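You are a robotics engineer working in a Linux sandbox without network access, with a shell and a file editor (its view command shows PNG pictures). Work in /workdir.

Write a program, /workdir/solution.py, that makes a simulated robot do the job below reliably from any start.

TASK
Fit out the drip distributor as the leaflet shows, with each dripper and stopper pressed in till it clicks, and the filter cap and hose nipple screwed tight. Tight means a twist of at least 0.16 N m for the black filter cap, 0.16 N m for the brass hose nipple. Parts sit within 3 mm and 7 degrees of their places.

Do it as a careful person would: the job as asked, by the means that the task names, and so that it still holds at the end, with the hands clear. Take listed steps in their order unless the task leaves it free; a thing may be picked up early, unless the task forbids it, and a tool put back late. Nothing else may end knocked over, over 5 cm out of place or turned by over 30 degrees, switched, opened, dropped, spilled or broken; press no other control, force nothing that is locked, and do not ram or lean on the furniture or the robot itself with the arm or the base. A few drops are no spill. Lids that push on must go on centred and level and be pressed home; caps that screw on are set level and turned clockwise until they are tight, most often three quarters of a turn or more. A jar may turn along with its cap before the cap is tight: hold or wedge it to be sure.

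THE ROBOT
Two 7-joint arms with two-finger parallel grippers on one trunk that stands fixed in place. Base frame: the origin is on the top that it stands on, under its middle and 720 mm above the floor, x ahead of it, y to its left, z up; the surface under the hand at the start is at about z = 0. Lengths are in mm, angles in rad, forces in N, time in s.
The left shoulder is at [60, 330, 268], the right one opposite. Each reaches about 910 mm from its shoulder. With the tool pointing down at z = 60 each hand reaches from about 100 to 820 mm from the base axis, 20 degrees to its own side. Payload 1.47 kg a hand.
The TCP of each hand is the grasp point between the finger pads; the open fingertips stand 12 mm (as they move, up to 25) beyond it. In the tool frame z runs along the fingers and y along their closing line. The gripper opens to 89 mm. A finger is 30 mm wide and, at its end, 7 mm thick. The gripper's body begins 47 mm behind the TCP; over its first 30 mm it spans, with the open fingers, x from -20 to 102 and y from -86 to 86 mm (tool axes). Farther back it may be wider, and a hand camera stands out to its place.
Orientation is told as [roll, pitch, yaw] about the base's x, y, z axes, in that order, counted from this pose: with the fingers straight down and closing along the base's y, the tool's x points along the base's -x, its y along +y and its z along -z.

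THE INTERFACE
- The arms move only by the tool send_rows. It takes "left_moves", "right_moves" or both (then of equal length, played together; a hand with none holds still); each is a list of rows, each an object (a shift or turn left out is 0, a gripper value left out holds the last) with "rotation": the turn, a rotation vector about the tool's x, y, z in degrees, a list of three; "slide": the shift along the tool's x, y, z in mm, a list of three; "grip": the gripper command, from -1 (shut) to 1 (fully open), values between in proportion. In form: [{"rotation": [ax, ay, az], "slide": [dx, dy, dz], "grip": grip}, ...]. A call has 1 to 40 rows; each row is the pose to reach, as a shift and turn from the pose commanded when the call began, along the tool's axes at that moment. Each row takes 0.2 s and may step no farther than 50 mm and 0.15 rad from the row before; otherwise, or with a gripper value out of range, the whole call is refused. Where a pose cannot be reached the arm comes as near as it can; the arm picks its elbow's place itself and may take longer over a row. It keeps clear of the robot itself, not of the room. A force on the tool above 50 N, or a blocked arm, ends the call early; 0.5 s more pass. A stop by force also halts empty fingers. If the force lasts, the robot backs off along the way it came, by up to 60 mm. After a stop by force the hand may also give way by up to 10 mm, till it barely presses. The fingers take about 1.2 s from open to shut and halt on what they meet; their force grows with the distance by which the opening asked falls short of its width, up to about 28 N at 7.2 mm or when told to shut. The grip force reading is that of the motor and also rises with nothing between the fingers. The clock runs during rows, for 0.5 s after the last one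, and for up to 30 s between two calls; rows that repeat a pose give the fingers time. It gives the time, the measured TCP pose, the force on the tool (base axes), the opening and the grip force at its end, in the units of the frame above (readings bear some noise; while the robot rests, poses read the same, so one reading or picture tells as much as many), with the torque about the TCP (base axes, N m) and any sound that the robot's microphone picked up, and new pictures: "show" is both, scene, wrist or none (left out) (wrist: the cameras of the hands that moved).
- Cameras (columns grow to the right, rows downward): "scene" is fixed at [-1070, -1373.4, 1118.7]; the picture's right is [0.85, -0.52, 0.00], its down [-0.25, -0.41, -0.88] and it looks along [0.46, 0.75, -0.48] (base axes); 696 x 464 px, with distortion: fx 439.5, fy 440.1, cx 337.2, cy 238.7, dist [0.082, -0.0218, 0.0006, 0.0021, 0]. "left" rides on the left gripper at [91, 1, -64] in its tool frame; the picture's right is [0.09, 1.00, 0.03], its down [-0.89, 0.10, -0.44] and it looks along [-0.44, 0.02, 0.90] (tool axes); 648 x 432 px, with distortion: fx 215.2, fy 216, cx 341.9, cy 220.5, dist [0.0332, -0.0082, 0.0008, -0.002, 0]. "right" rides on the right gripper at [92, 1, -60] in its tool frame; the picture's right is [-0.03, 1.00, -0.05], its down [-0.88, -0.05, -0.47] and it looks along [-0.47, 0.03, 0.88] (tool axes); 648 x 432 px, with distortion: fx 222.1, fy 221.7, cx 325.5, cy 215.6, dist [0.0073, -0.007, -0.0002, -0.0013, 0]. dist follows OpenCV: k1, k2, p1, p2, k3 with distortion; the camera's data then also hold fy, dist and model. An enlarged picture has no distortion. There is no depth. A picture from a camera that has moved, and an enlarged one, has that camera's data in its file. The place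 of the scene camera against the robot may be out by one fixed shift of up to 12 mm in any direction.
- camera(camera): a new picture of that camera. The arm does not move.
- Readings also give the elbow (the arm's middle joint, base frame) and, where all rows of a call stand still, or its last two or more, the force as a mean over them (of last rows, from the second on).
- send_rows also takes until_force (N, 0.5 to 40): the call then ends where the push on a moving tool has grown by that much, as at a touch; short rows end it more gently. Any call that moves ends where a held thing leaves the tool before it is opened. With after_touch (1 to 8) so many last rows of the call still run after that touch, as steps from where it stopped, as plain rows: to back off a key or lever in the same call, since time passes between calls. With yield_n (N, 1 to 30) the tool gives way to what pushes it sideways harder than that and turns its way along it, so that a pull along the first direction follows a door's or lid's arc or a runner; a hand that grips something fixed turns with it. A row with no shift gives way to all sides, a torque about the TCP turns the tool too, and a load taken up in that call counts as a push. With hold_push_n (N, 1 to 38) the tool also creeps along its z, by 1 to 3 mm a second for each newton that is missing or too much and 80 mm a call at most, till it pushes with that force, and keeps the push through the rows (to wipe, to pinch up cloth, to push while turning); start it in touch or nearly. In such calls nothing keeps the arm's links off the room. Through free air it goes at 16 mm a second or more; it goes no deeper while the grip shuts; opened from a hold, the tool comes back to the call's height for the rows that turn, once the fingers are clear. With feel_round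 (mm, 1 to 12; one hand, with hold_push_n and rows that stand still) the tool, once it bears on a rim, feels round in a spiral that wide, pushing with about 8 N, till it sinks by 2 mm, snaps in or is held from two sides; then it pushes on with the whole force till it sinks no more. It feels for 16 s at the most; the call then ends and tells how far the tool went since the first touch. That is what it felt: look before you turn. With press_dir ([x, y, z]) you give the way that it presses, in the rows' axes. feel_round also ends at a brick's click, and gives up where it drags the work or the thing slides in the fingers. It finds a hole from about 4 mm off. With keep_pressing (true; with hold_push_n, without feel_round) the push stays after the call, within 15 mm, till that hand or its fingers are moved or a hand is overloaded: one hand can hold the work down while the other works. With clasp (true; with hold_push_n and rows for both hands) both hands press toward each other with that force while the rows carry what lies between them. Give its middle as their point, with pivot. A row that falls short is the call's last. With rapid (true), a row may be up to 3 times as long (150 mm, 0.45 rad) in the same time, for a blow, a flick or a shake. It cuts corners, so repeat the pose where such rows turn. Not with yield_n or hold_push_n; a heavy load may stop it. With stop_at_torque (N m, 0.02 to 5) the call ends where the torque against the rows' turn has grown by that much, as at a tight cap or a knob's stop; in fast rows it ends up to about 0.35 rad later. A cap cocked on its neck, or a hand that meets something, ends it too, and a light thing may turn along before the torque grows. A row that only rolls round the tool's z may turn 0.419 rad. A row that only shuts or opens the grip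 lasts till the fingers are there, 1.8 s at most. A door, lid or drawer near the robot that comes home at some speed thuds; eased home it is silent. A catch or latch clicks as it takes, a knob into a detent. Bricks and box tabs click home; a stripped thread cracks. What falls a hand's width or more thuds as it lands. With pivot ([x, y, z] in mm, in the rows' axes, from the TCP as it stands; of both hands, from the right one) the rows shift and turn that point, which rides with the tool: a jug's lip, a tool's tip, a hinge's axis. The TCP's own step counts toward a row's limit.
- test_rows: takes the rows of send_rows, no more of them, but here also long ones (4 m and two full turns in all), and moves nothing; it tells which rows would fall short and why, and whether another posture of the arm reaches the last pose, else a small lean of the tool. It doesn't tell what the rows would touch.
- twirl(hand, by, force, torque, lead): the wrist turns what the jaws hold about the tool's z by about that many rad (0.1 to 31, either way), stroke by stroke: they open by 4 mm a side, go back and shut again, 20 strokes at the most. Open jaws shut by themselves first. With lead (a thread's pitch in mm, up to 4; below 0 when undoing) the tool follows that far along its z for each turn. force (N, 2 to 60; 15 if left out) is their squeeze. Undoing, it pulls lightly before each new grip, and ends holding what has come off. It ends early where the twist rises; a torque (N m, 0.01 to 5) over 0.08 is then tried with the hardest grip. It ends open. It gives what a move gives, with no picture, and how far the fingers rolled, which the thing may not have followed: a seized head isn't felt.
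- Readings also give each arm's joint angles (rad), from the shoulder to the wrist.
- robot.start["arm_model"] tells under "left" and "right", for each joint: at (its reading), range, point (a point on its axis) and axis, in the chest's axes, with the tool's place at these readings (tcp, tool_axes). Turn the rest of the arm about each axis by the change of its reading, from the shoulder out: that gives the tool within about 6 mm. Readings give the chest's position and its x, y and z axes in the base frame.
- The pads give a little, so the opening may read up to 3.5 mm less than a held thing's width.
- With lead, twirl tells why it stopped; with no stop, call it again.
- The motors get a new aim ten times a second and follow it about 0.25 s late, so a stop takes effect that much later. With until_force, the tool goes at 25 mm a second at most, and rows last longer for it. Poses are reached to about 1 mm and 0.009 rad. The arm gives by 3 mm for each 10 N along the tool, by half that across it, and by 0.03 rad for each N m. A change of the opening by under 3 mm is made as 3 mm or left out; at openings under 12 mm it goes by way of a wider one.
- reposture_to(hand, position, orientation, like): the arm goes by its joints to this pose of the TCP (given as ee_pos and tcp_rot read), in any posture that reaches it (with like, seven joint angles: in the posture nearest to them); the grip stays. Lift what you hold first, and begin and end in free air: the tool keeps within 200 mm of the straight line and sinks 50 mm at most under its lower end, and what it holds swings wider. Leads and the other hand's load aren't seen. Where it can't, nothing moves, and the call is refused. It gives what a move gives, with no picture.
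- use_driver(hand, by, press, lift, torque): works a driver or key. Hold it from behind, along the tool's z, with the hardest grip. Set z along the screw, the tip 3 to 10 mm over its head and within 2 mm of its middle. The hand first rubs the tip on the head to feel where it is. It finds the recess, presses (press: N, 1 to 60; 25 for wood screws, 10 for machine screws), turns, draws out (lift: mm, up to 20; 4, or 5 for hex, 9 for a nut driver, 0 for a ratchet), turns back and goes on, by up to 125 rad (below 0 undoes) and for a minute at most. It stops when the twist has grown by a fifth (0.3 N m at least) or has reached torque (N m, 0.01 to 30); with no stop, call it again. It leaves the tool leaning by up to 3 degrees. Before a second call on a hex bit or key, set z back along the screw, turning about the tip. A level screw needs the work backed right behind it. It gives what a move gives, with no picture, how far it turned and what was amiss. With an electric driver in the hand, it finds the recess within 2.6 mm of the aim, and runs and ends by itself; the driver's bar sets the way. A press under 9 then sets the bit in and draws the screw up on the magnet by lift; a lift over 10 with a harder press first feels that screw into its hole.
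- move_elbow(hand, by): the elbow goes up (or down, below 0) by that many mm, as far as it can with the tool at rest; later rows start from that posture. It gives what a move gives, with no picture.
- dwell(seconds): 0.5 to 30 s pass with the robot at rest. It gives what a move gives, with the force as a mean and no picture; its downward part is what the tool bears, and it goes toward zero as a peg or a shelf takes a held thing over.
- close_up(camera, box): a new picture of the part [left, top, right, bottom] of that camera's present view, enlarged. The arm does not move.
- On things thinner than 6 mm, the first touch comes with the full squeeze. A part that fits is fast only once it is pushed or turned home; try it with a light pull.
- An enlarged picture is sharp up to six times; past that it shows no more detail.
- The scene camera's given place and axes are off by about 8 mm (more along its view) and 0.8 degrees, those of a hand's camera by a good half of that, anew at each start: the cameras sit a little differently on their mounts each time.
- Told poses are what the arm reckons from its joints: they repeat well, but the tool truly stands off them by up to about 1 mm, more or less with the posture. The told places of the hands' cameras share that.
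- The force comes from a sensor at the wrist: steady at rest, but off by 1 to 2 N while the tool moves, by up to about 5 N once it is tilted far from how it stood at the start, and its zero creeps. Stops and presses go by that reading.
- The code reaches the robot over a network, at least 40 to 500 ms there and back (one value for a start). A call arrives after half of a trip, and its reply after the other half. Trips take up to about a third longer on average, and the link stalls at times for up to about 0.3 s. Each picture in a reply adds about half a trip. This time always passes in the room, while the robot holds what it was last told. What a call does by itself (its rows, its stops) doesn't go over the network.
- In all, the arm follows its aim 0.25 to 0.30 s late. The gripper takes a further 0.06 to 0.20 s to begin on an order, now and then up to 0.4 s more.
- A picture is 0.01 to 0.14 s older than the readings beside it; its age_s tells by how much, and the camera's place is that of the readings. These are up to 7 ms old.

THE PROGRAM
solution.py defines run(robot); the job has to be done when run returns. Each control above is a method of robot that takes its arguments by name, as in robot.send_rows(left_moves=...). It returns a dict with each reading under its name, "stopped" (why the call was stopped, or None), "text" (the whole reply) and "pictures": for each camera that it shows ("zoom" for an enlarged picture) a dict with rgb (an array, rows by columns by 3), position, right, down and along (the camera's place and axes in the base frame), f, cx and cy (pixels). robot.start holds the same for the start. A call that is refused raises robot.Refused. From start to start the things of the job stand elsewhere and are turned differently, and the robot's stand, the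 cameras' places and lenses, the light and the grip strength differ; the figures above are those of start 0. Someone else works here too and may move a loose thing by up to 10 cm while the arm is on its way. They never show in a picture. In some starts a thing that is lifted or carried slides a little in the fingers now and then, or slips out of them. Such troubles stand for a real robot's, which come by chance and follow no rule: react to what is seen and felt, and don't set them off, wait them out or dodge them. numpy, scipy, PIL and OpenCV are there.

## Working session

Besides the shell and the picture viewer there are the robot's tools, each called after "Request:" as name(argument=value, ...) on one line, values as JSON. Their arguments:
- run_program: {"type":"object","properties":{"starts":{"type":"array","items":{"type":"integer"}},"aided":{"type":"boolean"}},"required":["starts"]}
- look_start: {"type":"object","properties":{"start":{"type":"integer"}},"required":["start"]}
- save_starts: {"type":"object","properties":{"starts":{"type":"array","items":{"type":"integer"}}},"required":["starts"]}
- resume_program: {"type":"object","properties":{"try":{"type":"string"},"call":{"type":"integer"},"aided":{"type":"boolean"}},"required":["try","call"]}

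Start 0 reads:
clock: 0.0
left_ee_pos: [318.2, -39.3, 371.3]
left_tcp_rot: [-0.002, 0.002, 0.003]
left_contact_force: [0.0, 0.0, 0.0]
left_torque: [0.0, 0.0, 0.0]
left_width: 88.8
left_grip_force: 0.0
left_joint angles: [0.88, -0.084, 0.075, 1.724, 0.009, 1.501, -2.185]
left_elbow: [74.0, 306.0, 563.9]
right_ee_pos: [68.1, -730.5, 309.3]
right_tcp_rot: [-0.002, 0.0, 0.0]
right_contact_force: [0.0, 0.0, 0.0]
right_torque: [0.0, 0.0, 0.0]
right_width: 88.8
right_grip_force: 0.1
right_joint angles: [-1.497, -0.269, -0.047, 2.086, -0.014, 1.323, 1.602]
right_elbow: [56.2, -303.0, 564.0]
chest position: [-0.1, -0.0, 267.7]
chest axes: [[1.0, 0.0005, 0.0], [-0.0005, 1.0, 0.0], [0.0, 0.0, 1.0]]
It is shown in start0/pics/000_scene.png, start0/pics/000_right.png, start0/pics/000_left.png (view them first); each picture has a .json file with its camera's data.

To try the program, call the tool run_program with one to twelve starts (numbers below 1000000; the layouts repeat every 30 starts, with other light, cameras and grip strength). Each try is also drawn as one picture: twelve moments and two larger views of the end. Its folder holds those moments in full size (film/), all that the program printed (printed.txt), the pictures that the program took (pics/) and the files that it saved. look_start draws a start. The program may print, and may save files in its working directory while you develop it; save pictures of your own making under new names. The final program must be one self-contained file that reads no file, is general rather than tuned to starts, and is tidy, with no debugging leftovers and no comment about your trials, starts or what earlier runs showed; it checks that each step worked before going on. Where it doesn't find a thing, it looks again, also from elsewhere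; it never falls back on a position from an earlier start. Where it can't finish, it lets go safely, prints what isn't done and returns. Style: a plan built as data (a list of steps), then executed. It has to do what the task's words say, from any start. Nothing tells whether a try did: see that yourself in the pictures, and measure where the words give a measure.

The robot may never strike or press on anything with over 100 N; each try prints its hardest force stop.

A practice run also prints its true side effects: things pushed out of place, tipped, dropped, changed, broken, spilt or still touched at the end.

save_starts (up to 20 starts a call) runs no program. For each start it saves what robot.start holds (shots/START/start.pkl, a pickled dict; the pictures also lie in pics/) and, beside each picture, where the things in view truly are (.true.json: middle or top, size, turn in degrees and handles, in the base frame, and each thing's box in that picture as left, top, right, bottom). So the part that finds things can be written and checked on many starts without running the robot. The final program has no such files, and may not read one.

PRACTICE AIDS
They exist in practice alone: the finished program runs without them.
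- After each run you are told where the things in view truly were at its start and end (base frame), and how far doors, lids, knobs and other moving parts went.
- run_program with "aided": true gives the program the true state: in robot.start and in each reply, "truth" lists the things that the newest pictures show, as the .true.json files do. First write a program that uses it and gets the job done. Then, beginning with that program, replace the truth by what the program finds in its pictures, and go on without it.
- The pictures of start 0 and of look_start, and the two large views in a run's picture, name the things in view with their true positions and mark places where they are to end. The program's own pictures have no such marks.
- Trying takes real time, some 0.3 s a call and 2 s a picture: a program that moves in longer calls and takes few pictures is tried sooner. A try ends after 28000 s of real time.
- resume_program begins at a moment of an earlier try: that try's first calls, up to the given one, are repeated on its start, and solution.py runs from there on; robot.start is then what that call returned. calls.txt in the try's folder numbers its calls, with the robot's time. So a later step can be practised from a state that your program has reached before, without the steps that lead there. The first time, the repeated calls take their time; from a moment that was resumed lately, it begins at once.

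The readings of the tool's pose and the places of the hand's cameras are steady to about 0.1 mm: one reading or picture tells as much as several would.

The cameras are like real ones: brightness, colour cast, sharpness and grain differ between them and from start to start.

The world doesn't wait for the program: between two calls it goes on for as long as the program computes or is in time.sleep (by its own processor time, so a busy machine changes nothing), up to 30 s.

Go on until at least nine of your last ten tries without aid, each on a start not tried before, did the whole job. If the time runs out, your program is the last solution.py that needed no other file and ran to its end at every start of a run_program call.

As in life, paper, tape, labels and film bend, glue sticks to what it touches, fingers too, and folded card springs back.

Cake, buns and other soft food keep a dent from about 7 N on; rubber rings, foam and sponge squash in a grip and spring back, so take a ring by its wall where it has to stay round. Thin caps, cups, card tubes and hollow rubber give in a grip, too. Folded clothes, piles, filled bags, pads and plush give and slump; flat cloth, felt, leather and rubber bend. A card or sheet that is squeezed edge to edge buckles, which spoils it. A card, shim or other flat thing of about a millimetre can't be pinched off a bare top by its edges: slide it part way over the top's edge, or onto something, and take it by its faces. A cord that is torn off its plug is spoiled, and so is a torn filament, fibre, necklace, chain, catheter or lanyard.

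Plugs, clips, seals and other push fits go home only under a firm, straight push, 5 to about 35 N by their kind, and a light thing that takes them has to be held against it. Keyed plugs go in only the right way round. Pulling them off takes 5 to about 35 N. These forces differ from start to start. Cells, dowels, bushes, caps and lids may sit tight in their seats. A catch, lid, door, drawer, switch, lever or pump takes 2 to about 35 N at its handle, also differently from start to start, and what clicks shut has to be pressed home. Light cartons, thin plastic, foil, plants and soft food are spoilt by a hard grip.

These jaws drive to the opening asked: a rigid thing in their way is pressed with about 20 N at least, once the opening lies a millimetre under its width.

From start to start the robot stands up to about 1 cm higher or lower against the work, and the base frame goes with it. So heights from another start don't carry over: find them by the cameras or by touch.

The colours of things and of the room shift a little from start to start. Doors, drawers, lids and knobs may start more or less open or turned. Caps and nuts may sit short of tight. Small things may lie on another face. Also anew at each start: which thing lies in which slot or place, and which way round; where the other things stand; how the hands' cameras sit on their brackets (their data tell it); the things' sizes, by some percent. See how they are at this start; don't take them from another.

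```bash
cd /workdir; ls -laR . | head -50; cat start0/pics/*.json; nproc; free -g; python3 -V
```

```text
.:
total 16
drwxr-xr-x  4 agent agent 4096 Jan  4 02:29 .
drwxr-xr-x 22 root  root  4096 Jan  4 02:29 ..
drwxr-xr-x  2 agent agent 4096 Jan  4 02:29 pics
drwxr-xr-x  3 agent agent 4096 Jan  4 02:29 start0

./pics:
total 8
drwxr-xr-x 2 agent agent 4096 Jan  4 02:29 .
drwxr-xr-x 4 agent agent 4096 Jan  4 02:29 ..

./start0:
total 12
drwxr-xr-x 3 agent agent 4096 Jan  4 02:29 .
drwxr-xr-x 4 agent agent 4096 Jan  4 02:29 ..
drwxr-xr-x 2 agent agent 4096 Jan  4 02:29 pics

./start0/pics:
total 1500
drwxr-xr-x 2 agent agent   4096 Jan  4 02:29 .
drwxr-xr-x 3 agent agent   4096 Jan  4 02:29 ..
-rw-r--r-- 1 agent agent    273 Jan  1  1970 000_left.json
-rw-r--r-- 1 agent agent 396261 Jan  1  1970 000_left.png
-rw-r--r-- 1 agent agent    274 Jan  1  1970 000_right.json
-rw-r--r-- 1 agent agent 497898 Jan  1  1970 000_right.png
-rw-r--r-- 1 agent agent    276 Jan  1  1970 000_scene.json
-rw-r--r-- 1 agent agent 617681 Jan  1  1970 000_scene.png
{"position": [229.0, -37.2, 434.1], "right": [-0.0974, 0.9948, -0.0316], "down": [0.8917, 0.1014, 0.4412], "along": [0.442, 0.0148, -0.8969], "f": 215.2, "cx": 341.9, "cy": 220.5, "fy": 216.0, "dist": [0.0332, -0.0082, 0.0008, -0.002, 0], "model": "radial", "age_s": 0.034}{"position": [-25.1, -728.5, 368.6], "right": [0.027, 0.9987, 0.0428], "down": [0.8832, -0.0438, 0.4671], "along": [0.4684, 0.0252, -0.8832], "f": 222.1, "cx": 325.5, "cy": 215.6, "fy": 221.7, "dist": [0.0073, -0.007, -0.0002, -0.0013, 0], "model": "radial", "age_s": 0.046}{"position": [-1070.0, -1373.4, 1118.7], "right": [0.8513, -0.5247, 0.0], "down": [-0.2507, -0.4067, -0.8785], "along": [0.461, 0.7478, -0.4778], "f": 439.5, "cx": 337.2, "cy": 238.7, "fy": 440.1, "dist":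 [0.082, -0.0218, 0.0006, 0.0021, 0], "model": "radial", "age_s": 0.097}2
               total        used        free      shared  buff/cache   available
Mem:               3           0           3           0           0           3
Swap:              0           0           0
Python 3.13.15
```

View /workdir/start0/pics/000_scene.png

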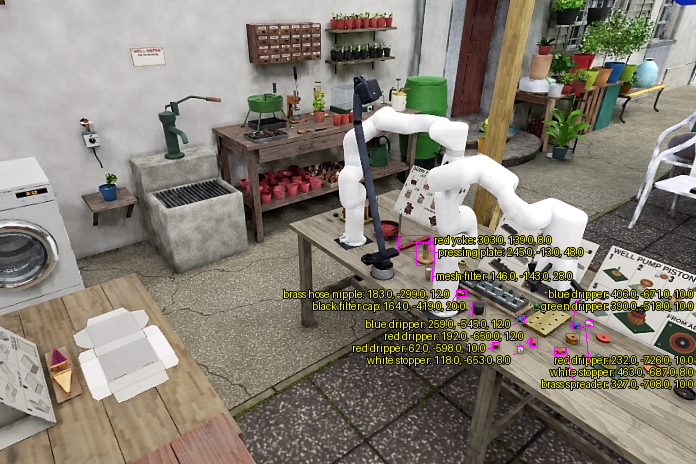

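View /workdir/start0/pics/000_right.png

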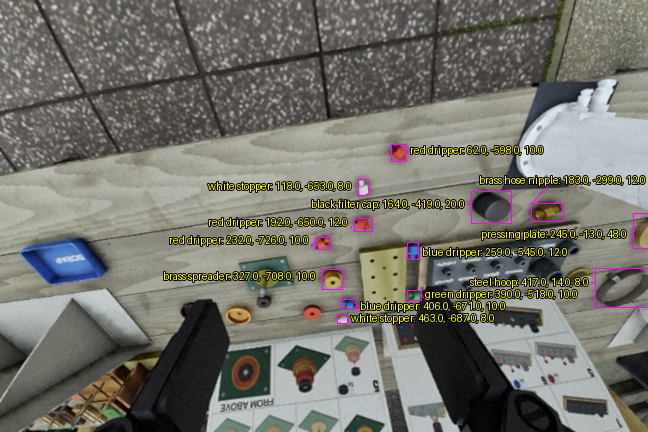

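View /workdir/start0/pics/000_left.png

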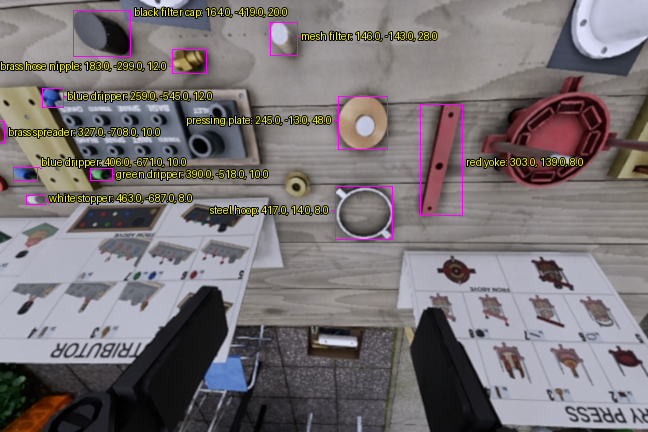

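Request:
save_starts(starts=[0,1,2,3,4,5,6,7,8,9])

```text
shots/0: start.pkl, pics/000_scene.true.json, pics/000_right.true.json, pics/000_left.true.json
shots/1: start.pkl, pics/000_scene.true.json, pics/000_right.true.json, pics/000_left.true.json
shots/2: start.pkl, pics/000_scene.true.json, pics/000_right.true.json, pics/000_left.true.json
shots/3: start.pkl, pics/000_scene.true.json, pics/000_right.true.json, pics/000_left.true.json
shots/4: start.pkl, pics/000_scene.true.json, pics/000_right.true.json, pics/000_left.true.json
shots/5: start.pkl, pics/000_scene.true.json, pics/000_right.true.json, pics/000_left.true.json
shots/6: start.pkl, pics/000_scene.true.json, pics/000_right.true.json, pics/000_left.true.json
shots/7: start.pkl, pics/000_scene.true.json, pics/000_right.true.json, pics/000_left.true.json
shots/8: start.pkl, pics/000_scene.true.json, pics/000_right.true.json, pics/000_left.true.json
shots/9: start.pkl, pics/000_scene.true.json, pics/000_right.true.json, pics/000_left.true.json
```

Request:
look_start(start=1)

```text
clock: 0.0
left_ee_pos: [342.0, 358.3, 341.7]
left_tcp_rot: [0.002, 0.0, 0.0]
left_contact_force: [0.0, 0.0, 0.0]
left_torque: [0.0, 0.0, 0.0]
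left_width: 88.8
left_grip_force: 0.0
left_joint angles: [-0.846, -0.787, 0.475, 2.276, 0.328, 1.59, 2.649]
left_elbow: [-37.9, 183.0, 507.8]
right_ee_pos: [459.9, 53.9, 268.5]
right_tcp_rot: [0.0, 0.0, -0.002]
right_contact_force: [0.0, 0.0, 0.0]
right_torque: [0.0, 0.0, 0.0]
right_width: 88.8
right_grip_force: 0.0
right_joint angles: [0.686, 0.267, 0.093, 1.588, -0.026, 1.288, -2.358]
right_elbow: [156.0, -245.1, 537.1]
chest position: [-0.1, -0.1, 268.0]
chest axes: [[1.0, -0.0002, 0.0], [0.0002, 1.0, 0.0], [0.0, 0.0, 1.0]]
pictures: runs/002_start1/pics/000_scene.png, runs/002_start1/pics/000_right.png, runs/002_start1/pics/000_left.png
```

```bash
cd /workdir; ls -R shots/0; for f in shots/0/pics/*.true.json; do echo $f; cat $f; echo; done; python3 -c "
import pickle
d=pickle.load(open('shots/0/start.pkl','rb'))
for k,v in d.items():
    if k!='pictures': print(k,':',v)
for k,v in d['pictures'].items(): print(k,{a:(b if a!='rgb' else b.shape) for a,b in v.items()})
"; pip list 2>/dev/null
```

```text
shots/0:
pics
start.pkl

shots/0/pics:
000_left.json
000_left.png
000_left.true.json
000_right.json
000_right.png
000_right.true.json
000_scene.json
000_scene.png
000_scene.true.json
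shots/0/pics/000_left.true.json
{"time_s": 0.0, "things": [{"name": "mesh filter", "centre": [146.0, -143.0, 28.0], "size": [25.0, 25.0, 56.0], "yaw": -177.0, "tilt": 0, "foot_top_z": [0.0, 56.0], "box": [270, 22, 297, 55]}, {"name": "red dripper", "centre": [232.0, -726.0, 10.0], "size": [21.0, 21.0, 34.0], "yaw": 132.0, "tilt": 90, "foot_top_z": [0.0, 21.0]}, {"name": "green dripper", "centre": [390.0, -518.0, 10.0], "size": [21.0, 21.0, 34.0], "yaw": -103.0, "tilt": 90, "foot_top_z": [0.0, 21.0], "box": [90, 168, 112, 180]}, {"name": "white stopper", "centre": [118.0, -653.0, 8.0], "size": [16.0, 16.0, 25.0], "yaw": -164.0, "tilt": 90, "foot_top_z": [0.0, 16.0]}, {"name": "red dripper", "centre": [62.0, -598.0, 10.0], "size": [21.0, 21.0, 34.0], "yaw": 45.0, "tilt": 90, "foot_top_z": [0.0, 21.0]}, {"name": "blue dripper", "centre": [406.0, -671.0, 10.0], "size": [21.0, 21.0, 34.0], "yaw": -113.0, "tilt": 90, "foot_top_z": [0.0, 21.0], "box": [13, 167, 37, 180]}, {"name": "white stopper", "centre": [463.0, -687.0, 8.0], "size": [16.0, 16.0, 25.0], "yaw": -175.0, "tilt": 90, "foot_top_z": [-2.0, 18.0], "box": [26, 195, 45, 204]}, {"name": "red dripper", "centre": [192.0, -650.0, 12.0], "size": [21.0, 21.0, 34.0], "yaw": -96.0, "tilt": 129, "foot_top_z": [-7.0, 31.0]}, {"name": "blue dripper", "centre": [259.0, -545.0, 12.0], "size": [21.0, 21.0, 34.0], "yaw": 175.0, "tilt": 129, "foot_top_z": [-7.0, 31.0], "box": [42, 88, 63, 107]}, {"name": "black filter cap", "centre": [164.0, -419.0, 20.0], "size": [44.0, 44.0, 39.0], "yaw": 86.0, "tilt": 0, "foot_top_z": [0.0, 39.0], "box": [73, 10, 130, 56]}, {"name": "brass hose nipple", "centre": [183.0, -299.0, 12.0], "size": [29.0, 25.0, 46.0], "yaw": -159.0, "tilt": 90, "foot_top_z": [0.0, 25.0], "box": [172, 49, 206, 73]}, {"name":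 "pressing plate", "centre": [245.0, -13.0, 48.0], "size": [85.0, 85.0, 95.0], "yaw": -111.0, "tilt": 0, "foot_top_z": [0.0, 95.0], "box": [338, 96, 387, 149]}, {"name": "steel hoop", "centre": [417.0, 14.0, 8.0], "size": [116.0, 156.0, 17.0], "yaw": -38.0, "tilt": 0, "foot_top_z": [0.0, 17.0], "box": [335, 186, 392, 239]}, {"name": "brass spreader", "centre": [327.0, -708.0, 10.0], "size": [43.0, 43.0, 20.0], "yaw": -65.0, "tilt": 0, "foot_top_z": [0.0, 20.0], "box": [-6, 121, 4, 143]}, {"name": "red yoke", "centre": [303.0, 139.0, 8.0], "size": [200.0, 28.0, 16.0], "yaw": 4.0, "tilt": 0, "foot_top_z": [0.0, 16.0], "box": [420, 104, 462, 215]}]}
shots/0/pics/000_right.true.json
{"time_s": 0.0, "things": [{"name": "mesh filter", "centre": [146.0, -143.0, 28.0], "size": [25.0, 25.0, 56.0], "yaw": -177.0, "tilt": 0, "foot_top_z": [0.0, 56.0]}, {"name": "red dripper", "centre": [232.0, -726.0, 10.0], "size": [21.0, 21.0, 34.0], "yaw": 132.0, "tilt": 90, "foot_top_z": [0.0, 21.0], "box": [315, 237, 330, 249]}, {"name": "green dripper", "centre": [390.0, -518.0, 10.0], "size": [21.0, 21.0, 34.0], "yaw": -103.0, "tilt": 90, "foot_top_z": [0.0, 21.0], "box": [407, 290, 421, 300]}, {"name": "white stopper", "centre": [118.0, -653.0, 8.0], "size": [16.0, 16.0, 25.0], "yaw": -164.0, "tilt": 90, "foot_top_z": [0.0, 16.0], "box": [358, 179, 368, 195]}, {"name": "red dripper", "centre": [62.0, -598.0, 10.0], "size": [21.0, 21.0, 34.0], "yaw": 45.0, "tilt": 90, "foot_top_z": [0.0, 21.0], "box": [391, 144, 406, 161]}, {"name": "blue dripper", "centre": [406.0, -671.0, 10.0], "size": [21.0, 21.0, 34.0], "yaw": -113.0, "tilt": 90, "foot_top_z": [0.0, 21.0], "box": [341, 299, 356, 309]}, {"name": "white stopper", "centre": [463.0, -687.0, 8.0], "size": [16.0, 16.0, 25.0], "yaw": -175.0, "tilt":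 90, "foot_top_z": [-2.0, 18.0], "box": [337, 315, 347, 323]}, {"name": "red dripper", "centre": [192.0, -650.0, 12.0], "size": [21.0, 21.0, 34.0], "yaw": -96.0, "tilt": 129, "foot_top_z": [-7.0, 31.0], "box": [354, 218, 372, 231]}, {"name": "blue dripper", "centre": [259.0, -545.0, 12.0], "size": [21.0, 21.0, 34.0], "yaw": 175.0, "tilt": 129, "foot_top_z": [-7.0, 31.0], "box": [407, 242, 418, 259]}, {"name": "black filter cap", "centre": [164.0, -419.0, 20.0], "size": [44.0, 44.0, 39.0], "yaw": 86.0, "tilt": 0, "foot_top_z": [0.0, 39.0], "box": [471, 191, 511, 223]}, {"name": "brass hose nipple", "centre": [183.0, -299.0, 12.0], "size": [29.0, 25.0, 46.0], "yaw": -159.0, "tilt": 90, "foot_top_z": [0.0, 25.0], "box": [531, 203, 563, 221]}, {"name": "pressing plate", "centre": [245.0, -13.0, 48.0], "size": [85.0, 85.0, 95.0], "yaw": -111.0, "tilt": 0, "foot_top_z": [0.0, 95.0], "box": [633, 213, 666, 248]}, {"name": "steel hoop", "centre": [417.0, 14.0, 8.0], "size": [116.0, 156.0, 17.0], "yaw": -38.0, "tilt": 0, "foot_top_z": [0.0, 17.0], "box": [595, 268, 652, 307]}, {"name": "brass spreader", "centre": [327.0, -708.0, 10.0], "size": [43.0, 43.0, 20.0], "yaw": -65.0, "tilt": 0, "foot_top_z": [0.0, 20.0], "box": [322, 269, 342, 289]}, {"name": "red yoke", "centre": [303.0, 139.0, 8.0], "size": [200.0, 28.0, 16.0], "yaw": 4.0, "tilt": 0, "foot_top_z": [0.0, 16.0]}]}
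shots/0/pics/000_scene.true.json
{"time_s": 0.0, "things": [{"name": "mesh filter", "centre": [146.0, -143.0, 28.0], "size": [25.0, 25.0, 56.0], "yaw": -177.0, "tilt": 0, "foot_top_z": [0.0, 56.0], "box": [425, 267, 432, 281]}, {"name": "red dripper", "centre": [232.0, -726.0, 10.0], "size": [21.0, 21.0, 34.0], "yaw": 132.0, "tilt": 90, "foot_top_z": [0.0, 21.0], "box": [554, 347, 565, 354]}, {"name": "green dripper", "centre": [390.0, -518.0, 10.0], "size": [21.0, 21.0, 34.0], "yaw": -103.0, "tilt": 90, "foot_top_z": [0.0, 21.0], "box": [533, 303, 541, 309]}, {"name": "white stopper", "centre": [118.0, -653.0, 8.0], "size": [16.0, 16.0, 25.0], "yaw": -164.0, "tilt": 90, "foot_top_z": [0.0, 16.0], "box": [517, 346, 523, 353]}, {"name": "red dripper", "centre": [62.0, -598.0, 10.0], "size": [21.0, 21.0, 34.0], "yaw": 45.0, "tilt": 90, "foot_top_z": [0.0, 21.0], "box": [492, 342, 499, 349]}, {"name": "blue dripper", "centre": [406.0, -671.0, 10.0], "size": [21.0, 21.0, 34.0], "yaw": -113.0, "tilt": 90, "foot_top_z": [0.0, 21.0], "box": [572, 323, 580, 329]}, {"name": "white stopper", "centre": [463.0, -687.0, 8.0], "size": [16.0, 16.0, 25.0], "yaw": -175.0, "tilt": 90, "foot_top_z": [-2.0, 18.0], "box": [585, 320, 593, 326]}, {"name": "red dripper", "centre": [192.0, -650.0, 12.0], "size": [21.0, 21.0, 34.0], "yaw": -96.0, "tilt": 129, "foot_top_z": [-7.0, 31.0], "box": [530, 337, 537, 346]}, {"name": "blue dripper", "centre": [259.0, -545.0, 12.0], "size": [21.0, 21.0, 34.0], "yaw": 175.0, "tilt": 129, "foot_top_z": [-7.0, 31.0], "box": [517, 315, 524, 323]}, {"name": "black filter cap", "centre": [164.0, -419.0, 20.0], "size": [44.0, 44.0, 39.0], "yaw": 86.0, "tilt": 0, "foot_top_z": [0.0, 39.0], "box": [472, 301, 485, 315]}, {"name": "brass hose nipple", "centre": [183.0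, -299.0, 12.0], "size": [29.0, 25.0, 46.0], "yaw": -159.0, "tilt": 90, "foot_top_z": [0.0, 25.0], "box": [456, 290, 466, 296]}, {"name": "pressing plate", "centre": [245.0, -13.0, 48.0], "size": [85.0, 85.0, 95.0], "yaw": -111.0, "tilt": 0, "foot_top_z": [0.0, 95.0], "box": [416, 242, 434, 265]}, {"name": "steel hoop", "centre": [417.0, 14.0, 8.0], "size": [116.0, 156.0, 17.0], "yaw": -38.0, "tilt": 0, "foot_top_z": [0.0, 17.0]}, {"name": "brass spreader", "centre": [327.0, -708.0, 10.0], "size": [43.0, 43.0, 20.0], "yaw": -65.0, "tilt": 0, "foot_top_z": [0.0, 20.0], "box": [565, 333, 579, 345]}, {"name": "red yoke", "centre": [303.0, 139.0, 8.0], "size": [200.0, 28.0, 16.0], "yaw": 4.0, "tilt": 0, "foot_top_z": [0.0, 16.0], "box": [398, 235, 430, 251]}]}
stopped : None
text : clock: 0.0
left_ee_pos: [318.2, -39.3, 371.3]
left_tcp_rot: [-0.002, 0.002, 0.003]
left_contact_force: [0.0, 0.0, 0.0]
left_torque: [0.0, 0.0, 0.0]
left_width: 88.8
left_grip_force: 0.0
left_joint angles: [0.88, -0.084, 0.075, 1.724, 0.009, 1.501, -2.185]
left_elbow: [74.0, 306.0, 563.9]
right_ee_pos: [68.1, -730.5, 309.3]
right_tcp_rot: [-0.002, 0.0, 0.0]
right_contact_force: [0.0, 0.0, 0.0]
right_torque: [0.0, 0.0, 0.0]
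right_width: 88.8
right_grip_force: 0.1
right_joint angles: [-1.497, -0.269, -0.047, 2.086, -0.014, 1.323, 1.602]
right_elbow: [56.2, -303.0, 564.0]
chest position: [-0.1, -0.0, 267.7]
chest axes: [[1.0, 0.0005, 0.0], [-0.0005, 1.0, 0.0], [0.0, 0.0, 1.0]]
clock : 0.0
left_ee_pos : [318.2, -39.3, 371.3]
left_tcp_rot : [-0.002, 0.002, 0.003]
left_contact_force : [0.0, 0.0, 0.0]
left_torque : [0.0, 0.0, 0.0]
left_width : 88.8
left_grip_force : 0.0
left_joint angles : [0.88, -0.084, 0.075, 1.724, 0.009, 1.501, -2.185]
left_elbow : [74.0, 306.0, 563.9]
right_ee_pos : [68.1, -730.5, 309.3]
right_tcp_rot : [-0.002, 0.0, 0.0]
right_contact_force : [0.0, 0.0, 0.0]
right_torque : [0.0, 0.0, 0.0]
right_width : 88.8
right_grip_force : 0.1
right_joint angles : [-1.497, -0.269, -0.047, 2.086, -0.014, 1.323, 1.602]
right_elbow : [56.2, -303.0, 564.0]
chest position : [-0.1, -0.0, 267.7]
chest axes : [[1.0, 0.0005, 0.0], [-0.0005, 1.0, 0.0], [0.0, 0.0, 1.0]]
arm_model : {'left': {'at': [0.87947, -0.08447, 0.0754, 1.72386, 0.00855, 1.50133, -2.18533], 'range': [[-3.05433, 3.05433], [-2.02458, 2.05949], [-3.05433, 3.05433], [-0.05236, 3.15905], [-3.05433, 3.05433], [-1.65806, 3.10669], [-3.05433, 3.05433]], 'point': [[60.0, 330.0, 0.0], [60.0, 330.0, 0.0], [44.2, 349.1, 292.0], [74.4, 306.4, 296.4], [274.7, 23.0, 350.2], [274.7, 23.0, 350.2], [318.5, -39.2, 253.3]], 'axis': [[0.0, 0.0, -1.0], [0.7704, 0.6376, 0.0], [0.0538, -0.0651, -0.9964], [0.8161, 0.5779, 0.0064], [-0.5769, 0.8139, 0.0687], [0.8158, 0.5784, -0.0022], [0.0014, 0.002, 1.0]], 'slides': [False, False, False, False, False, False, False], 'tcp': [318.3, -39.5, 103.5], 'tool_axes': [[-1.0, -0.0023, 0.0014], [-0.0023, 1.0, -0.002], [-0.0014, -0.002, -1.0]]}, 'right': {'at': [-1.49679, -0.26808, -0.04765, 2.0848, -0.01326, 1.32279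, 1.60221], 'range': [[-3.05433, 3.05433], [-2.02458, 2.05949], [-3.05433, 3.05433], [-0.05236, 3.15905], [-3.05433, 3.05433], [-1.65806, 3.10669], [-3.05433, 3.05433]], 'point': [[60.0, -330.0, 0.0], [60.0, -330.0, 0.0], [54.3, -252.6, 282.6], [55.5, -303.2, 296.5], [65.5, -654.1, 288.1], [65.5, -654.1, 288.1], [67.9, -730.3, 191.3]], 'axis': [[0.0, 0.0, 1.0], [0.9973, 0.074, 0.0], [-0.0196, 0.2642, 0.9643], [0.9995, 0.0282, 0.0126], [0.0304, -0.9694, -0.2437], [0.9995, 0.0314, -0.0002], [-0.0002, -0.0017, -1.0]], 'slides': [False, False, False, False, False, False, False], 'tcp': [67.9, -730.5, 41.5], 'tool_axes': [[-1.0, -0.0001, 0.0002], [-0.0001, 1.0, -0.0017], [-0.0002, -0.0017, -1.0]]}}
scene {'position': array([-1070. , -1373.4,  1118.7]), 'right': array([ 0.8513, -0.5247,  0.    ]), 'down': array([-0.2507, -0.4067, -0.8785]), 'along': array([ 0.461 ,  0.7478, -0.4778]), 'f': 439.5, 'cx': 337.2, 'cy': 238.7, 'fy': 440.1, 'dist': array([ 0.082 , -0.0218,  0.0006,  0.0021,  0.    ]), 'model': 'radial', 'age_s': 0.097, 'rgb': (464, 696, 3)}
right {'position': array([ -25.1, -728.5,  368.6]), 'right': array([0.027 , 0.9987, 0.0428]), 'down': array([ 0.8832, -0.0438,  0.4671]), 'along': array([ 0.4684,  0.0252, -0.8832]), 'f': 222.1, 'cx': 325.5, 'cy': 215.6, 'fy': 221.7, 'dist': array([ 0.0073, -0.007 , -0.0002, -0.0013,  0.    ]), 'model': 'radial', 'age_s': 0.046, 'rgb': (432, 648, 3)}
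left {'position': array([229. , -37.2, 434.1]), 'right': array([-0.0974,  0.9948, -0.0316]), 'down': array([0.8917, 0.1014, 0.4412]), 'along': array([ 0.442 ,  0.0148, -0.8969]), 'f': 215.2, 'cx': 341.9, 'cy': 220.5, 'fy': 216.0, 'dist': array([ 0.0332, -0.0082,  0.0008, -0.002 ,  0.    ]), 'model': 'radial', 'age_s': 0.034, 'rgb': (432, 648, 3)}
```

View /workdir/runs/002_start1/pics/000_scene.png

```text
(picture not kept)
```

View /workdir/runs/002_start1/pics/000_left.png

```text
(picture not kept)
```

View /workdir/runs/002_start1/pics/000_right.png

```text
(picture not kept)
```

Request:
save_starts(starts=[10,11,12,13,14,15,16,17,18,19,20,21,22,23,24,25,26,27,28,29])

```text
shots/10: start.pkl, pics/000_scene.true.json, pics/000_right.true.json, pics/000_left.true.json
shots/11: start.pkl, pics/000_scene.true.json, pics/000_right.true.json, pics/000_left.true.json
shots/12: start.pkl, pics/000_scene.true.json, pics/000_right.true.json, pics/000_left.true.json
shots/13: start.pkl, pics/000_scene.true.json, pics/000_right.true.json, pics/000_left.true.json
shots/14: start.pkl, pics/000_scene.true.json, pics/000_right.true.json, pics/000_left.true.json
shots/15: start.pkl, pics/000_scene.true.json, pics/000_right.true.json, pics/000_left.true.json
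shots/16: start.pkl, pics/000_scene.true.json, pics/000_right.true.json, pics/000_left.true.json
shots/17: start.pkl, pics/000_scene.true.json, pics/000_right.true.json, pics/000_left.true.json
shots/18: start.pkl, pics/000_scene.true.json, pics/000_right.true.json, pics/000_left.true.json
shots/19: start.pkl, pics/000_scene.true.json, pics/000_right.true.json, pics/000_left.true.json
shots/20: start.pkl, pics/000_scene.true.json, pics/000_right.true.json, pics/000_left.true.json
shots/21: start.pkl, pics/000_scene.true.json, pics/000_right.true.json, pics/000_left.true.json
shots/22: start.pkl, pics/000_scene.true.json, pics/000_right.true.json, pics/000_left.true.json
shots/23: start.pkl, pics/000_scene.true.json, pics/000_right.true.json, pics/000_left.true.json
shots/24: start.pkl, pics/000_scene.true.json, pics/000_right.true.json, pics/000_left.true.json
shots/25: start.pkl, pics/000_scene.true.json, pics/000_right.true.json, pics/000_left.true.json
shots/26: start.pkl, pics/000_scene.true.json, pics/000_right.true.json, pics/000_left.true.json
shots/27: start.pkl, pics/000_scene.true.json, pics/000_right.true.json, pics/000_left.true.json
shots/28: start.pkl, pics/000_scene.true.json, pics/000_right.true.json, pics/000_left.true.json
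shots/29: start.pkl, pics/000_scene.true.json, pics/000_right.true.json, pics/000_left.true.json
```

```bash
cd /workdir; mkdir -p dev view; cat > dev/truth.py <<'E'
import json,glob,pickle
def things(s):
    out={}
    for f in glob.glob(f'/workdir/shots/{s}/pics/*.true.json'):
        for t in json.load(open(f))['things']:
            out[(t['name'],tuple(t.get('centre',t.get('top',[0]))))]=t
    return list(out.values())
def start(s): return pickle.load(open(f'/workdir/shots/{s}/start.pkl','rb'))
if __name__=='__main__':
  for s in range(10):
    d=start(s)
    print('---',s,d['left_ee_pos'],d['right_ee_pos'], d['pictures']['scene']['position'])
    for t in sorted(things(s),key=lambda t:t['name']):
        print('  ',{k:v for k,v in t.items() if k!='box'}.values())
E
python3 dev/truth.py | sed 's/dict_values//' | head -120
```

```text
--- 0 [318.2, -39.3, 371.3] [68.1, -730.5, 309.3] [-1070.  -1373.4  1118.7]
   (['black filter cap', [164.0, -419.0, 20.0], [44.0, 44.0, 39.0], 86.0, 0, [0.0, 39.0]])
   (['blue dripper', [406.0, -671.0, 10.0], [21.0, 21.0, 34.0], -113.0, 90, [0.0, 21.0]])
   (['blue dripper', [259.0, -545.0, 12.0], [21.0, 21.0, 34.0], 175.0, 129, [-7.0, 31.0]])
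   (['brass hose nipple', [183.0, -299.0, 12.0], [29.0, 25.0, 46.0], -159.0, 90, [0.0, 25.0]])
   (['brass spreader', [327.0, -708.0, 10.0], [43.0, 43.0, 20.0], -65.0, 0, [0.0, 20.0]])
   (['green dripper', [390.0, -518.0, 10.0], [21.0, 21.0, 34.0], -103.0, 90, [0.0, 21.0]])
   (['mesh filter', [146.0, -143.0, 28.0], [25.0, 25.0, 56.0], -177.0, 0, [0.0, 56.0]])
   (['pressing plate', [245.0, -13.0, 48.0], [85.0, 85.0, 95.0], -111.0, 0, [0.0, 95.0]])
   (['red dripper', [232.0, -726.0, 10.0], [21.0, 21.0, 34.0], 132.0, 90, [0.0, 21.0]])
   (['red dripper', [62.0, -598.0, 10.0], [21.0, 21.0, 34.0], 45.0, 90, [0.0, 21.0]])
   (['red dripper', [192.0, -650.0, 12.0], [21.0, 21.0, 34.0], -96.0, 129, [-7.0, 31.0]])
   (['red yoke', [303.0, 139.0, 8.0], [200.0, 28.0, 16.0], 4.0, 0, [0.0, 16.0]])
   (['steel hoop', [417.0, 14.0, 8.0], [116.0, 156.0, 17.0], -38.0, 0, [0.0, 17.0]])
   (['white stopper', [118.0, -653.0, 8.0], [16.0, 16.0, 25.0], -164.0, 90, [0.0, 16.0]])
   (['white stopper', [463.0, -687.0, 8.0], [16.0, 16.0, 25.0], -175.0, 90, [-2.0, 18.0]])
--- 1 [342.0, 358.3, 341.7] [459.9, 53.9, 268.5] [-740.4 -585.   811.2]
   (['black filter cap', [240.0, 804.0, 12.0], [44.0, 44.0, 39.0], 22.0, 0, [-7.0, 32.0]])
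   (['black piston nut', [328.0, -109.0, 0.0], [29.0, 29.0, 14.0], -138.0, 0, [-7.0, 7.0]])
   (['blue dripper', [143.0, 264.0, 5.0], [20.0, 20.0, 34.0], 103.0, 129, [-13.0, 24.0]])
   (['blue dripper', [435.0, 275.0, 3.0], [20.0, 20.0, 34.0], -96.0, 90, [-7.0, 13.0]])
   (['brass hose nipple', [418.0, 562.0, 5.0], [29.0, 25.0, 46.0], 112.0, 90, [-7.0, 18.0]])
   (['brass spreader', [168.0, 98.0, 2.0], [41.0, 41.0, 19.0], -157.0, 0, [-7.0, 12.0]])
   (['green dripper', [431.0, 221.0, 3.0], [20.0, 20.0, 34.0], 143.0, 90, [-7.0, 13.0]])
   (['mesh filter', [382.0, 399.0, 20.0], [24.0, 24.0, 55.0], -13.0, 0, [-7.0, 48.0]])
   (['new leather', [329.0, -222.0, -1.0], [53.0, 53.0, 11.0], -153.0, 0, [-7.0, 4.0]])
   (['pump piston leaflet', [527.0, -41.0, 129.0], [432.0, 198.0, 273.0], -97.0, 0, [-7.0, 266.0]])
   (['red dripper', [337.0, 148.0, 3.0], [20.0, 20.0, 34.0], -39.0, 90, [-7.0, 13.0]])
   (['red dripper', [130.0, 172.0, 5.0], [20.0, 20.0, 34.0], -56.0, 129, [-13.0, 24.0]])
   (['red dripper', [402.0, 107.0, 3.0], [20.0, 20.0, 34.0], -89.0, 90, [-7.0, 13.0]])
   (['red valve disc', [361.0, 32.0, -2.0], [40.0, 40.0, 9.0], -150.0, 0, [-7.0, 2.0]])
   (['white stopper', [491.0, 269.0, 1.0], [16.0, 16.0, 24.0], 131.0, 90, [-7.0, 9.0]])
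   (['white stopper', [193.0, 272.0, 1.0], [16.0, 16.0, 24.0], 174.0, 90, [-9.0, 11.0]])
--- 2 [333.0, 493.8, 366.9] [462.2, 25.6, 294.1] [-620.4 -745.7  769.3]
   (['black filter cap', [136.0, 587.0, 16.0], [43.0, 43.0, 38.0], -69.0, 0, [-3.0, 35.0]])
   (['black piston nut', [374.0, -124.0, 5.0], [33.0, 33.0, 16.0], -133.0, 0, [-3.0, 13.0]])
   (['blue dripper', [377.0, 165.0, 7.0], [20.0, 20.0, 33.0], -162.0, 90, [-5.0, 18.0]])
   (['blue dripper', [190.0, 214.0, 7.0], [20.0, 20.0, 33.0], 103.0, 90, [-3.0, 17.0]])
   (['brass hose nipple', [400.0, 455.0, 9.0], [28.0, 24.0, 45.0], -15.0, 90, [-3.0, 21.0]])
   (['brass spreader', [174.0, 10.0, 8.0], [47.0, 47.0, 21.0], -130.0, 0, [-3.0, 18.0]])
   (['drip distributor leaflet', [624.0, 508.0, 130.0], [420.0, 193.0, 266.0], -86.0, 0, [-3.0, 263.0]])
   (['green dripper', [57.0, 198.0, 7.0], [20.0, 20.0, 33.0], -27.0, 90, [-3.0, 17.0]])
   (['mesh filter', [448.0, 392.0, 24.0], [24.0, 24.0, 53.0], -163.0, 0, [-3.0, 50.0]])
   (['new leather', [364.0, -196.0, 3.0], [59.0, 59.0, 13.0], -58.0, 0, [-3.0, 10.0]])
   (['pump piston leaflet', [519.0, -93.0, 130.0], [420.0, 193.0, 266.0], -92.0, 0, [-3.0, 263.0]])
   (['red dripper', [504.0, 170.0, 7.0], [20.0, 20.0, 33.0], 26.0, 90, [-5.0, 18.0]])
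   (['red dripper', [381.0, 212.0, 7.0], [20.0, 20.0, 33.0], 41.0, 90, [-3.0, 17.0]])
   (['red valve disc', [355.0, 30.0, 2.0], [44.0, 44.0, 11.0], -57.0, 0, [-3.0, 8.0]])
   (['white stopper', [327.0, 205.0, 5.0], [16.0, 16.0, 24.0], -58.0, 90, [-3.0, 13.0]])
   (['white stopper', [429.0, 203.0, 5.0], [16.0, 16.0, 24.0], 127.0, 90, [-3.0, 13.0]])
--- 3 [373.3, 520.6, 308.9] [389.0, 46.4, 330.3] [-458.2 -538.   586. ]
   (['black filter cap', [203.0, 612.0, 13.0], [42.0, 42.0, 37.0], -5.0, 0, [-6.0, 31.0]])
   (['black piston nut', [379.0, -126.0, 2.0], [32.0, 32.0, 16.0], -109.0, 0, [-6.0, 10.0]])
   (['brass hose nipple', [318.0, 520.0, 6.0], [27.0, 24.0, 44.0], -85.0, 90, [-6.0, 18.0]])
   (['brass spreader', [148.0, 16.0, 5.0], [46.0, 46.0, 21.0], -141.0, 0, [-6.0, 15.0]])
   (['drip distributor leaflet', [559.0, 468.0, 137.0], [454.0, 208.0, 287.0], -79.0, 0, [-6.0, 281.0]])
   (['green dripper', [184.0, 82.0, 4.0], [19.0, 19.0, 32.0], -133.0, 90, [-8.0, 15.0]])
   (['mesh filter', [27.0, 549.0, 20.0], [23.0, 23.0, 53.0], 148.0, 0, [-6.0, 47.0]])
   (['new leather', [348.0, -242.0, 0.0], [58.0, 58.0, 13.0], -116.0, 0, [-6.0, 7.0]])
   (['pump piston leaflet', [521.0, -52.0, 137.0], [454.0, 208.0, 287.0], -85.0, 0, [-6.0, 281.0]])
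   (['red dripper', [376.0, 205.0, 4.0], [19.0, 19.0, 32.0], -100.0, 90, [-8.0, 15.0]])
   (['red dripper', [47.0, 158.0, 4.0], [19.0, 19.0, 32.0], -118.0, 90, [-6.0, 14.0]])
   (['red valve disc', [331.0, 29.0, -1.0], [44.0, 44.0, 10.0], -67.0, 0, [-6.0, 5.0]])
   (['steel hoop', [306.0, 753.0, 2.0], [130.0, 174.0, 15.0], -108.0, 0, [-6.0, 10.0]])
   (['white stopper', [327.0, 103.0, 2.0], [16.0, 16.0, 23.0], -77.0, 90, [-6.0, 10.0]])
   (['white stopper', [277.0, 53.0, 2.0], [16.0, 16.0, 23.0], 96.0, 90, [-6.0, 10.0]])
--- 4 [411.9, 490.7, 261.7] [389.3, 39.5, 326.8] [-1001.4  -691.2   674.5]
   (['black filter cap', [403.0, 450.0, 10.0], [42.0, 42.0, 37.0], 56.0, 0, [-8.0, 29.0]])
   (['black piston nut', [337.0, -167.0, -1.0], [32.0, 32.0, 15.0], -68.0, 0, [-8.0, 7.0]])
   (['blue dripper', [265.0, 14.0, 2.0], [20.0, 20.0, 32.0], -134.0, 90, [-8.0, 11.0]])
   (['blue dripper', [10.0, 190.0, 2.0], [20.0, 20.0, 32.0], -104.0, 90, [-8.0, 11.0]])
   (['brass hose nipple', [359.0, 373.0, 4.0], [27.0, 24.0, 44.0], -10.0, 90, [-8.0, 16.0]])
   (['brass spreader', [155.0, -37.0, 2.0], [45.0, 45.0, 20.0], -48.0, 0, [-8.0, 12.0]])
   (['drip distributor leaflet', [599.0, 310.0, 119.0], [402.0, 184.0, 254.0], -86.0, 0, [-8.0, 246.0]])
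   (['green dripper', [391.0, 113.0, 2.0], [20.0, 20.0, 32.0], -96.0, 90, [-8.0, 11.0]])
   (['mesh filter', [453.0, 586.0, 18.0], [23.0, 23.0, 53.0], 29.0, 0, [-8.0, 45.0]])
   (['pressing plate', [240.0, 700.0, 39.0], [87.0, 87.0, 94.0], -85.0, 0, [-8.0, 86.0]])
   (['pump piston leaflet', [495.0, -132.0, 119.0], [402.0, 184.0, 254.0], -92.0, 0, [-8.0, 246.0]])
   (['red dripper', [169.0, 31.0, 2.0], [20.0, 20.0, 32.0], -144.0, 90, [-8.0, 11.0]])
   (['red valve disc', [324.0, -18.0, -3.0], [43.0, 43.0, 10.0], -79.0, 0, [-8.0, 2.0]])
   (['steel hoop', [418.0, 691.0, -1.0], [115.0, 155.0, 15.0], -131.0, 0, [-8.0, 7.0]])
   (['white stopper', [395.0, 178.0, 0.0], [16.0, 16.0, 23.0], -114.0, 90, [-8.0, 7.0]])
   (['white stopper', [314.0, 51.0, 0.0], [16.0, 16.0, 23.0], 24.0, 90, [-8.0, 7.0]])
--- 5 [366.7, 540.2, 361.2] [388.2, 50.2, 277.0] [-258.6 -533.  1511.1]
   (['black filter cap', [345.0, 319.0, 10.0], [40.0, 40.0, 35.0], 16.0, 0, [-8.0, 28.0]])
   (['black piston nut', [376.0, -83.0, 0.0], [32.0, 32.0, 15.0], -74.0, 0, [-8.0, 8.0]])
   (['blue dripper', [91.0, 138.0, 2.0], [19.0, 19.0, 31.0], 62.0, 90, [-8.0, 11.0]])
   (['blue dripper', [232.0, 252.0, 1.0], [19.0, 19.0, 31.0], -91.0, 90, [-9.0, 12.0]])
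   (['brass hose nipple', [333.0, 494.0, 4.0], [26.0, 23.0, 42.0], -31.0, 90, [-8.0, 15.0]])
   (['brass spreader', [261.0, 24.0, 3.0], [45.0, 45.0, 21.0], -71.0, 0, [-8.0, 13.0]])
   (['drip distributor leaflet', [480.0, 548.0, 123.0], [414.0, 190.0, 262.0], -78.0, 0, [-8.0, 254.0]])
   (['green dripper', [79.0, 205.0, 1.0], [19.0, 19.0, 31.0], 155.0, 90, [-9.0, 12.0]])
   (['mesh filter', [37.0, 523.0, 17.0], [22.0, 22.0, 50.0], 140.0, 0, [-8.0, 43.0]])
   (['new leather', [352.0, -175.0, -1.0], [58.0, 58.0, 12.0], -25.0, 0, [-8.0, 5.0]])
   (['pump piston leaflet', [528.0, -16.0, 123.0], [414.0, 190.0, 262.0], -83.0, 0, [-8.0, 254.0]])
   (['red dripper', [359.0, 91.0, 1.0], [19.0, 19.0, 31.0], 77.0, 90, [-9.0, 12.0]])
   (['red dripper', [272.0, 82.0, 1.0], [19.0, 19.0, 31.0], -131.0, 90, [-9.0, 12.0]])
   (['red dripper', [439.0, 268.0, 1.0], [19.0, 19.0, 31.0], -31.0, 90, [-9.0, 12.0]])
   (['red valve disc', [363.0, 17.0, -3.0], [43.0, 43.0, 10.0], -58.0, 0, [-8.0, 3.0]])
   (['white stopper', [133.0, 94.0, 0.0], [15.0, 15.0, 22.0], 70.0, 90, [-8.0, 7.0]])
--- 6 [454.7, -88.3, 286.7] [68.2, -730.3, 326.8] [ -149.7 -1632.1   540.7]
   (['black filter cap', [401.0, -117.0, 16.0], [41.0, 41.0, 36.0], -1.0, 0, [-2.0, 34.0]])
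   (['blue dripper', [112.0, -450.0, 7.0], [19.0, 19.0, 31.0], -78.0, 90, [-4.0, 19.0]])
   (['blue dripper', [367.0, -486.0, 7.0], [19.0, 19.0, 31.0], 126.0, 90, [-4.0, 19.0]])
   (['brass spreader', [274.0, -616.0, 8.0], [42.0, 42.0, 19.0], -72.0, 0, [-2.0, 17.0]])
   (['drip distributor leaflet', [588.0, -88.0, 125.0], [403.0, 185.0, 255.0], -79.0, 0, [-2.0, 253.0]])
   (['green dripper', [159.0, -589.0, 8.0], [19.0, 19.0, 31.0], -136.0, 90, [-2.0, 17.0]])
   (['mesh filter', [244.0, -32.0, 24.0], [23.0, 23.0, 52.0], 173.0, 0, [-2.0, 50.0]])
   (['pressing plate', [188.0, 142.0, 49.0], [90.0, 90.0, 102.0], -86.0, 0, [-2.0, 100.0]])
   (['red dripper', [196.0, -437.0, 9.0], [19.0, 19.0, 31.0], 168.0, 128, [-9.0, 28.0]])
   (['red dripper', [376.0, -614.0, 7.0], [19.0, 19.0, 31.0], 87.0, 90, [-4.0, 19.0]])
   (['red dripper', [168.0, -423.0, 7.0], [19.0, 19.0, 31.0], -102.0, 90, [-4.0, 19.0]])
   (['red valve disc', [289.0, -697.0, 3.0], [40.0, 40.0, 10.0], -39.0, 0, [-2.0, 8.0]])
   (['split leather', [227.0, -966.0, 4.0], [54.0, 54.0, 11.0], -130.0, 0, [-2.0, 10.0]])
   (['steel hoop', [344.0, 118.0, 7.0], [129.0, 173.0, 17.0], -101.0, 0, [-2.0, 15.0]])
   (['white stopper', [133.0, -540.0, 6.0], [15.0, 15.0, 23.0], -104.0, 90, [-2.0, 13.0]])
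   (['white stopper', [367.0, -554.0, 6.0], [15.0, 15.0, 23.0], -67.0, 90, [-2.0, 13.0]])
--- 7 [360.1, 152.8, 313.5] [361.4, -150.1, 335.2] [-384.7 -522.9 1353.8]
   (['black filter cap', [28.0, 197.0, 17.0], [42.0, 42.0, 37.0], 35.0, 0, [-1.0, 36.0]])
   (['black piston nut', [228.0, -391.0, 6.0], [31.0, 31.0, 15.0], -100.0, 0, [-1.0, 14.0]])
```

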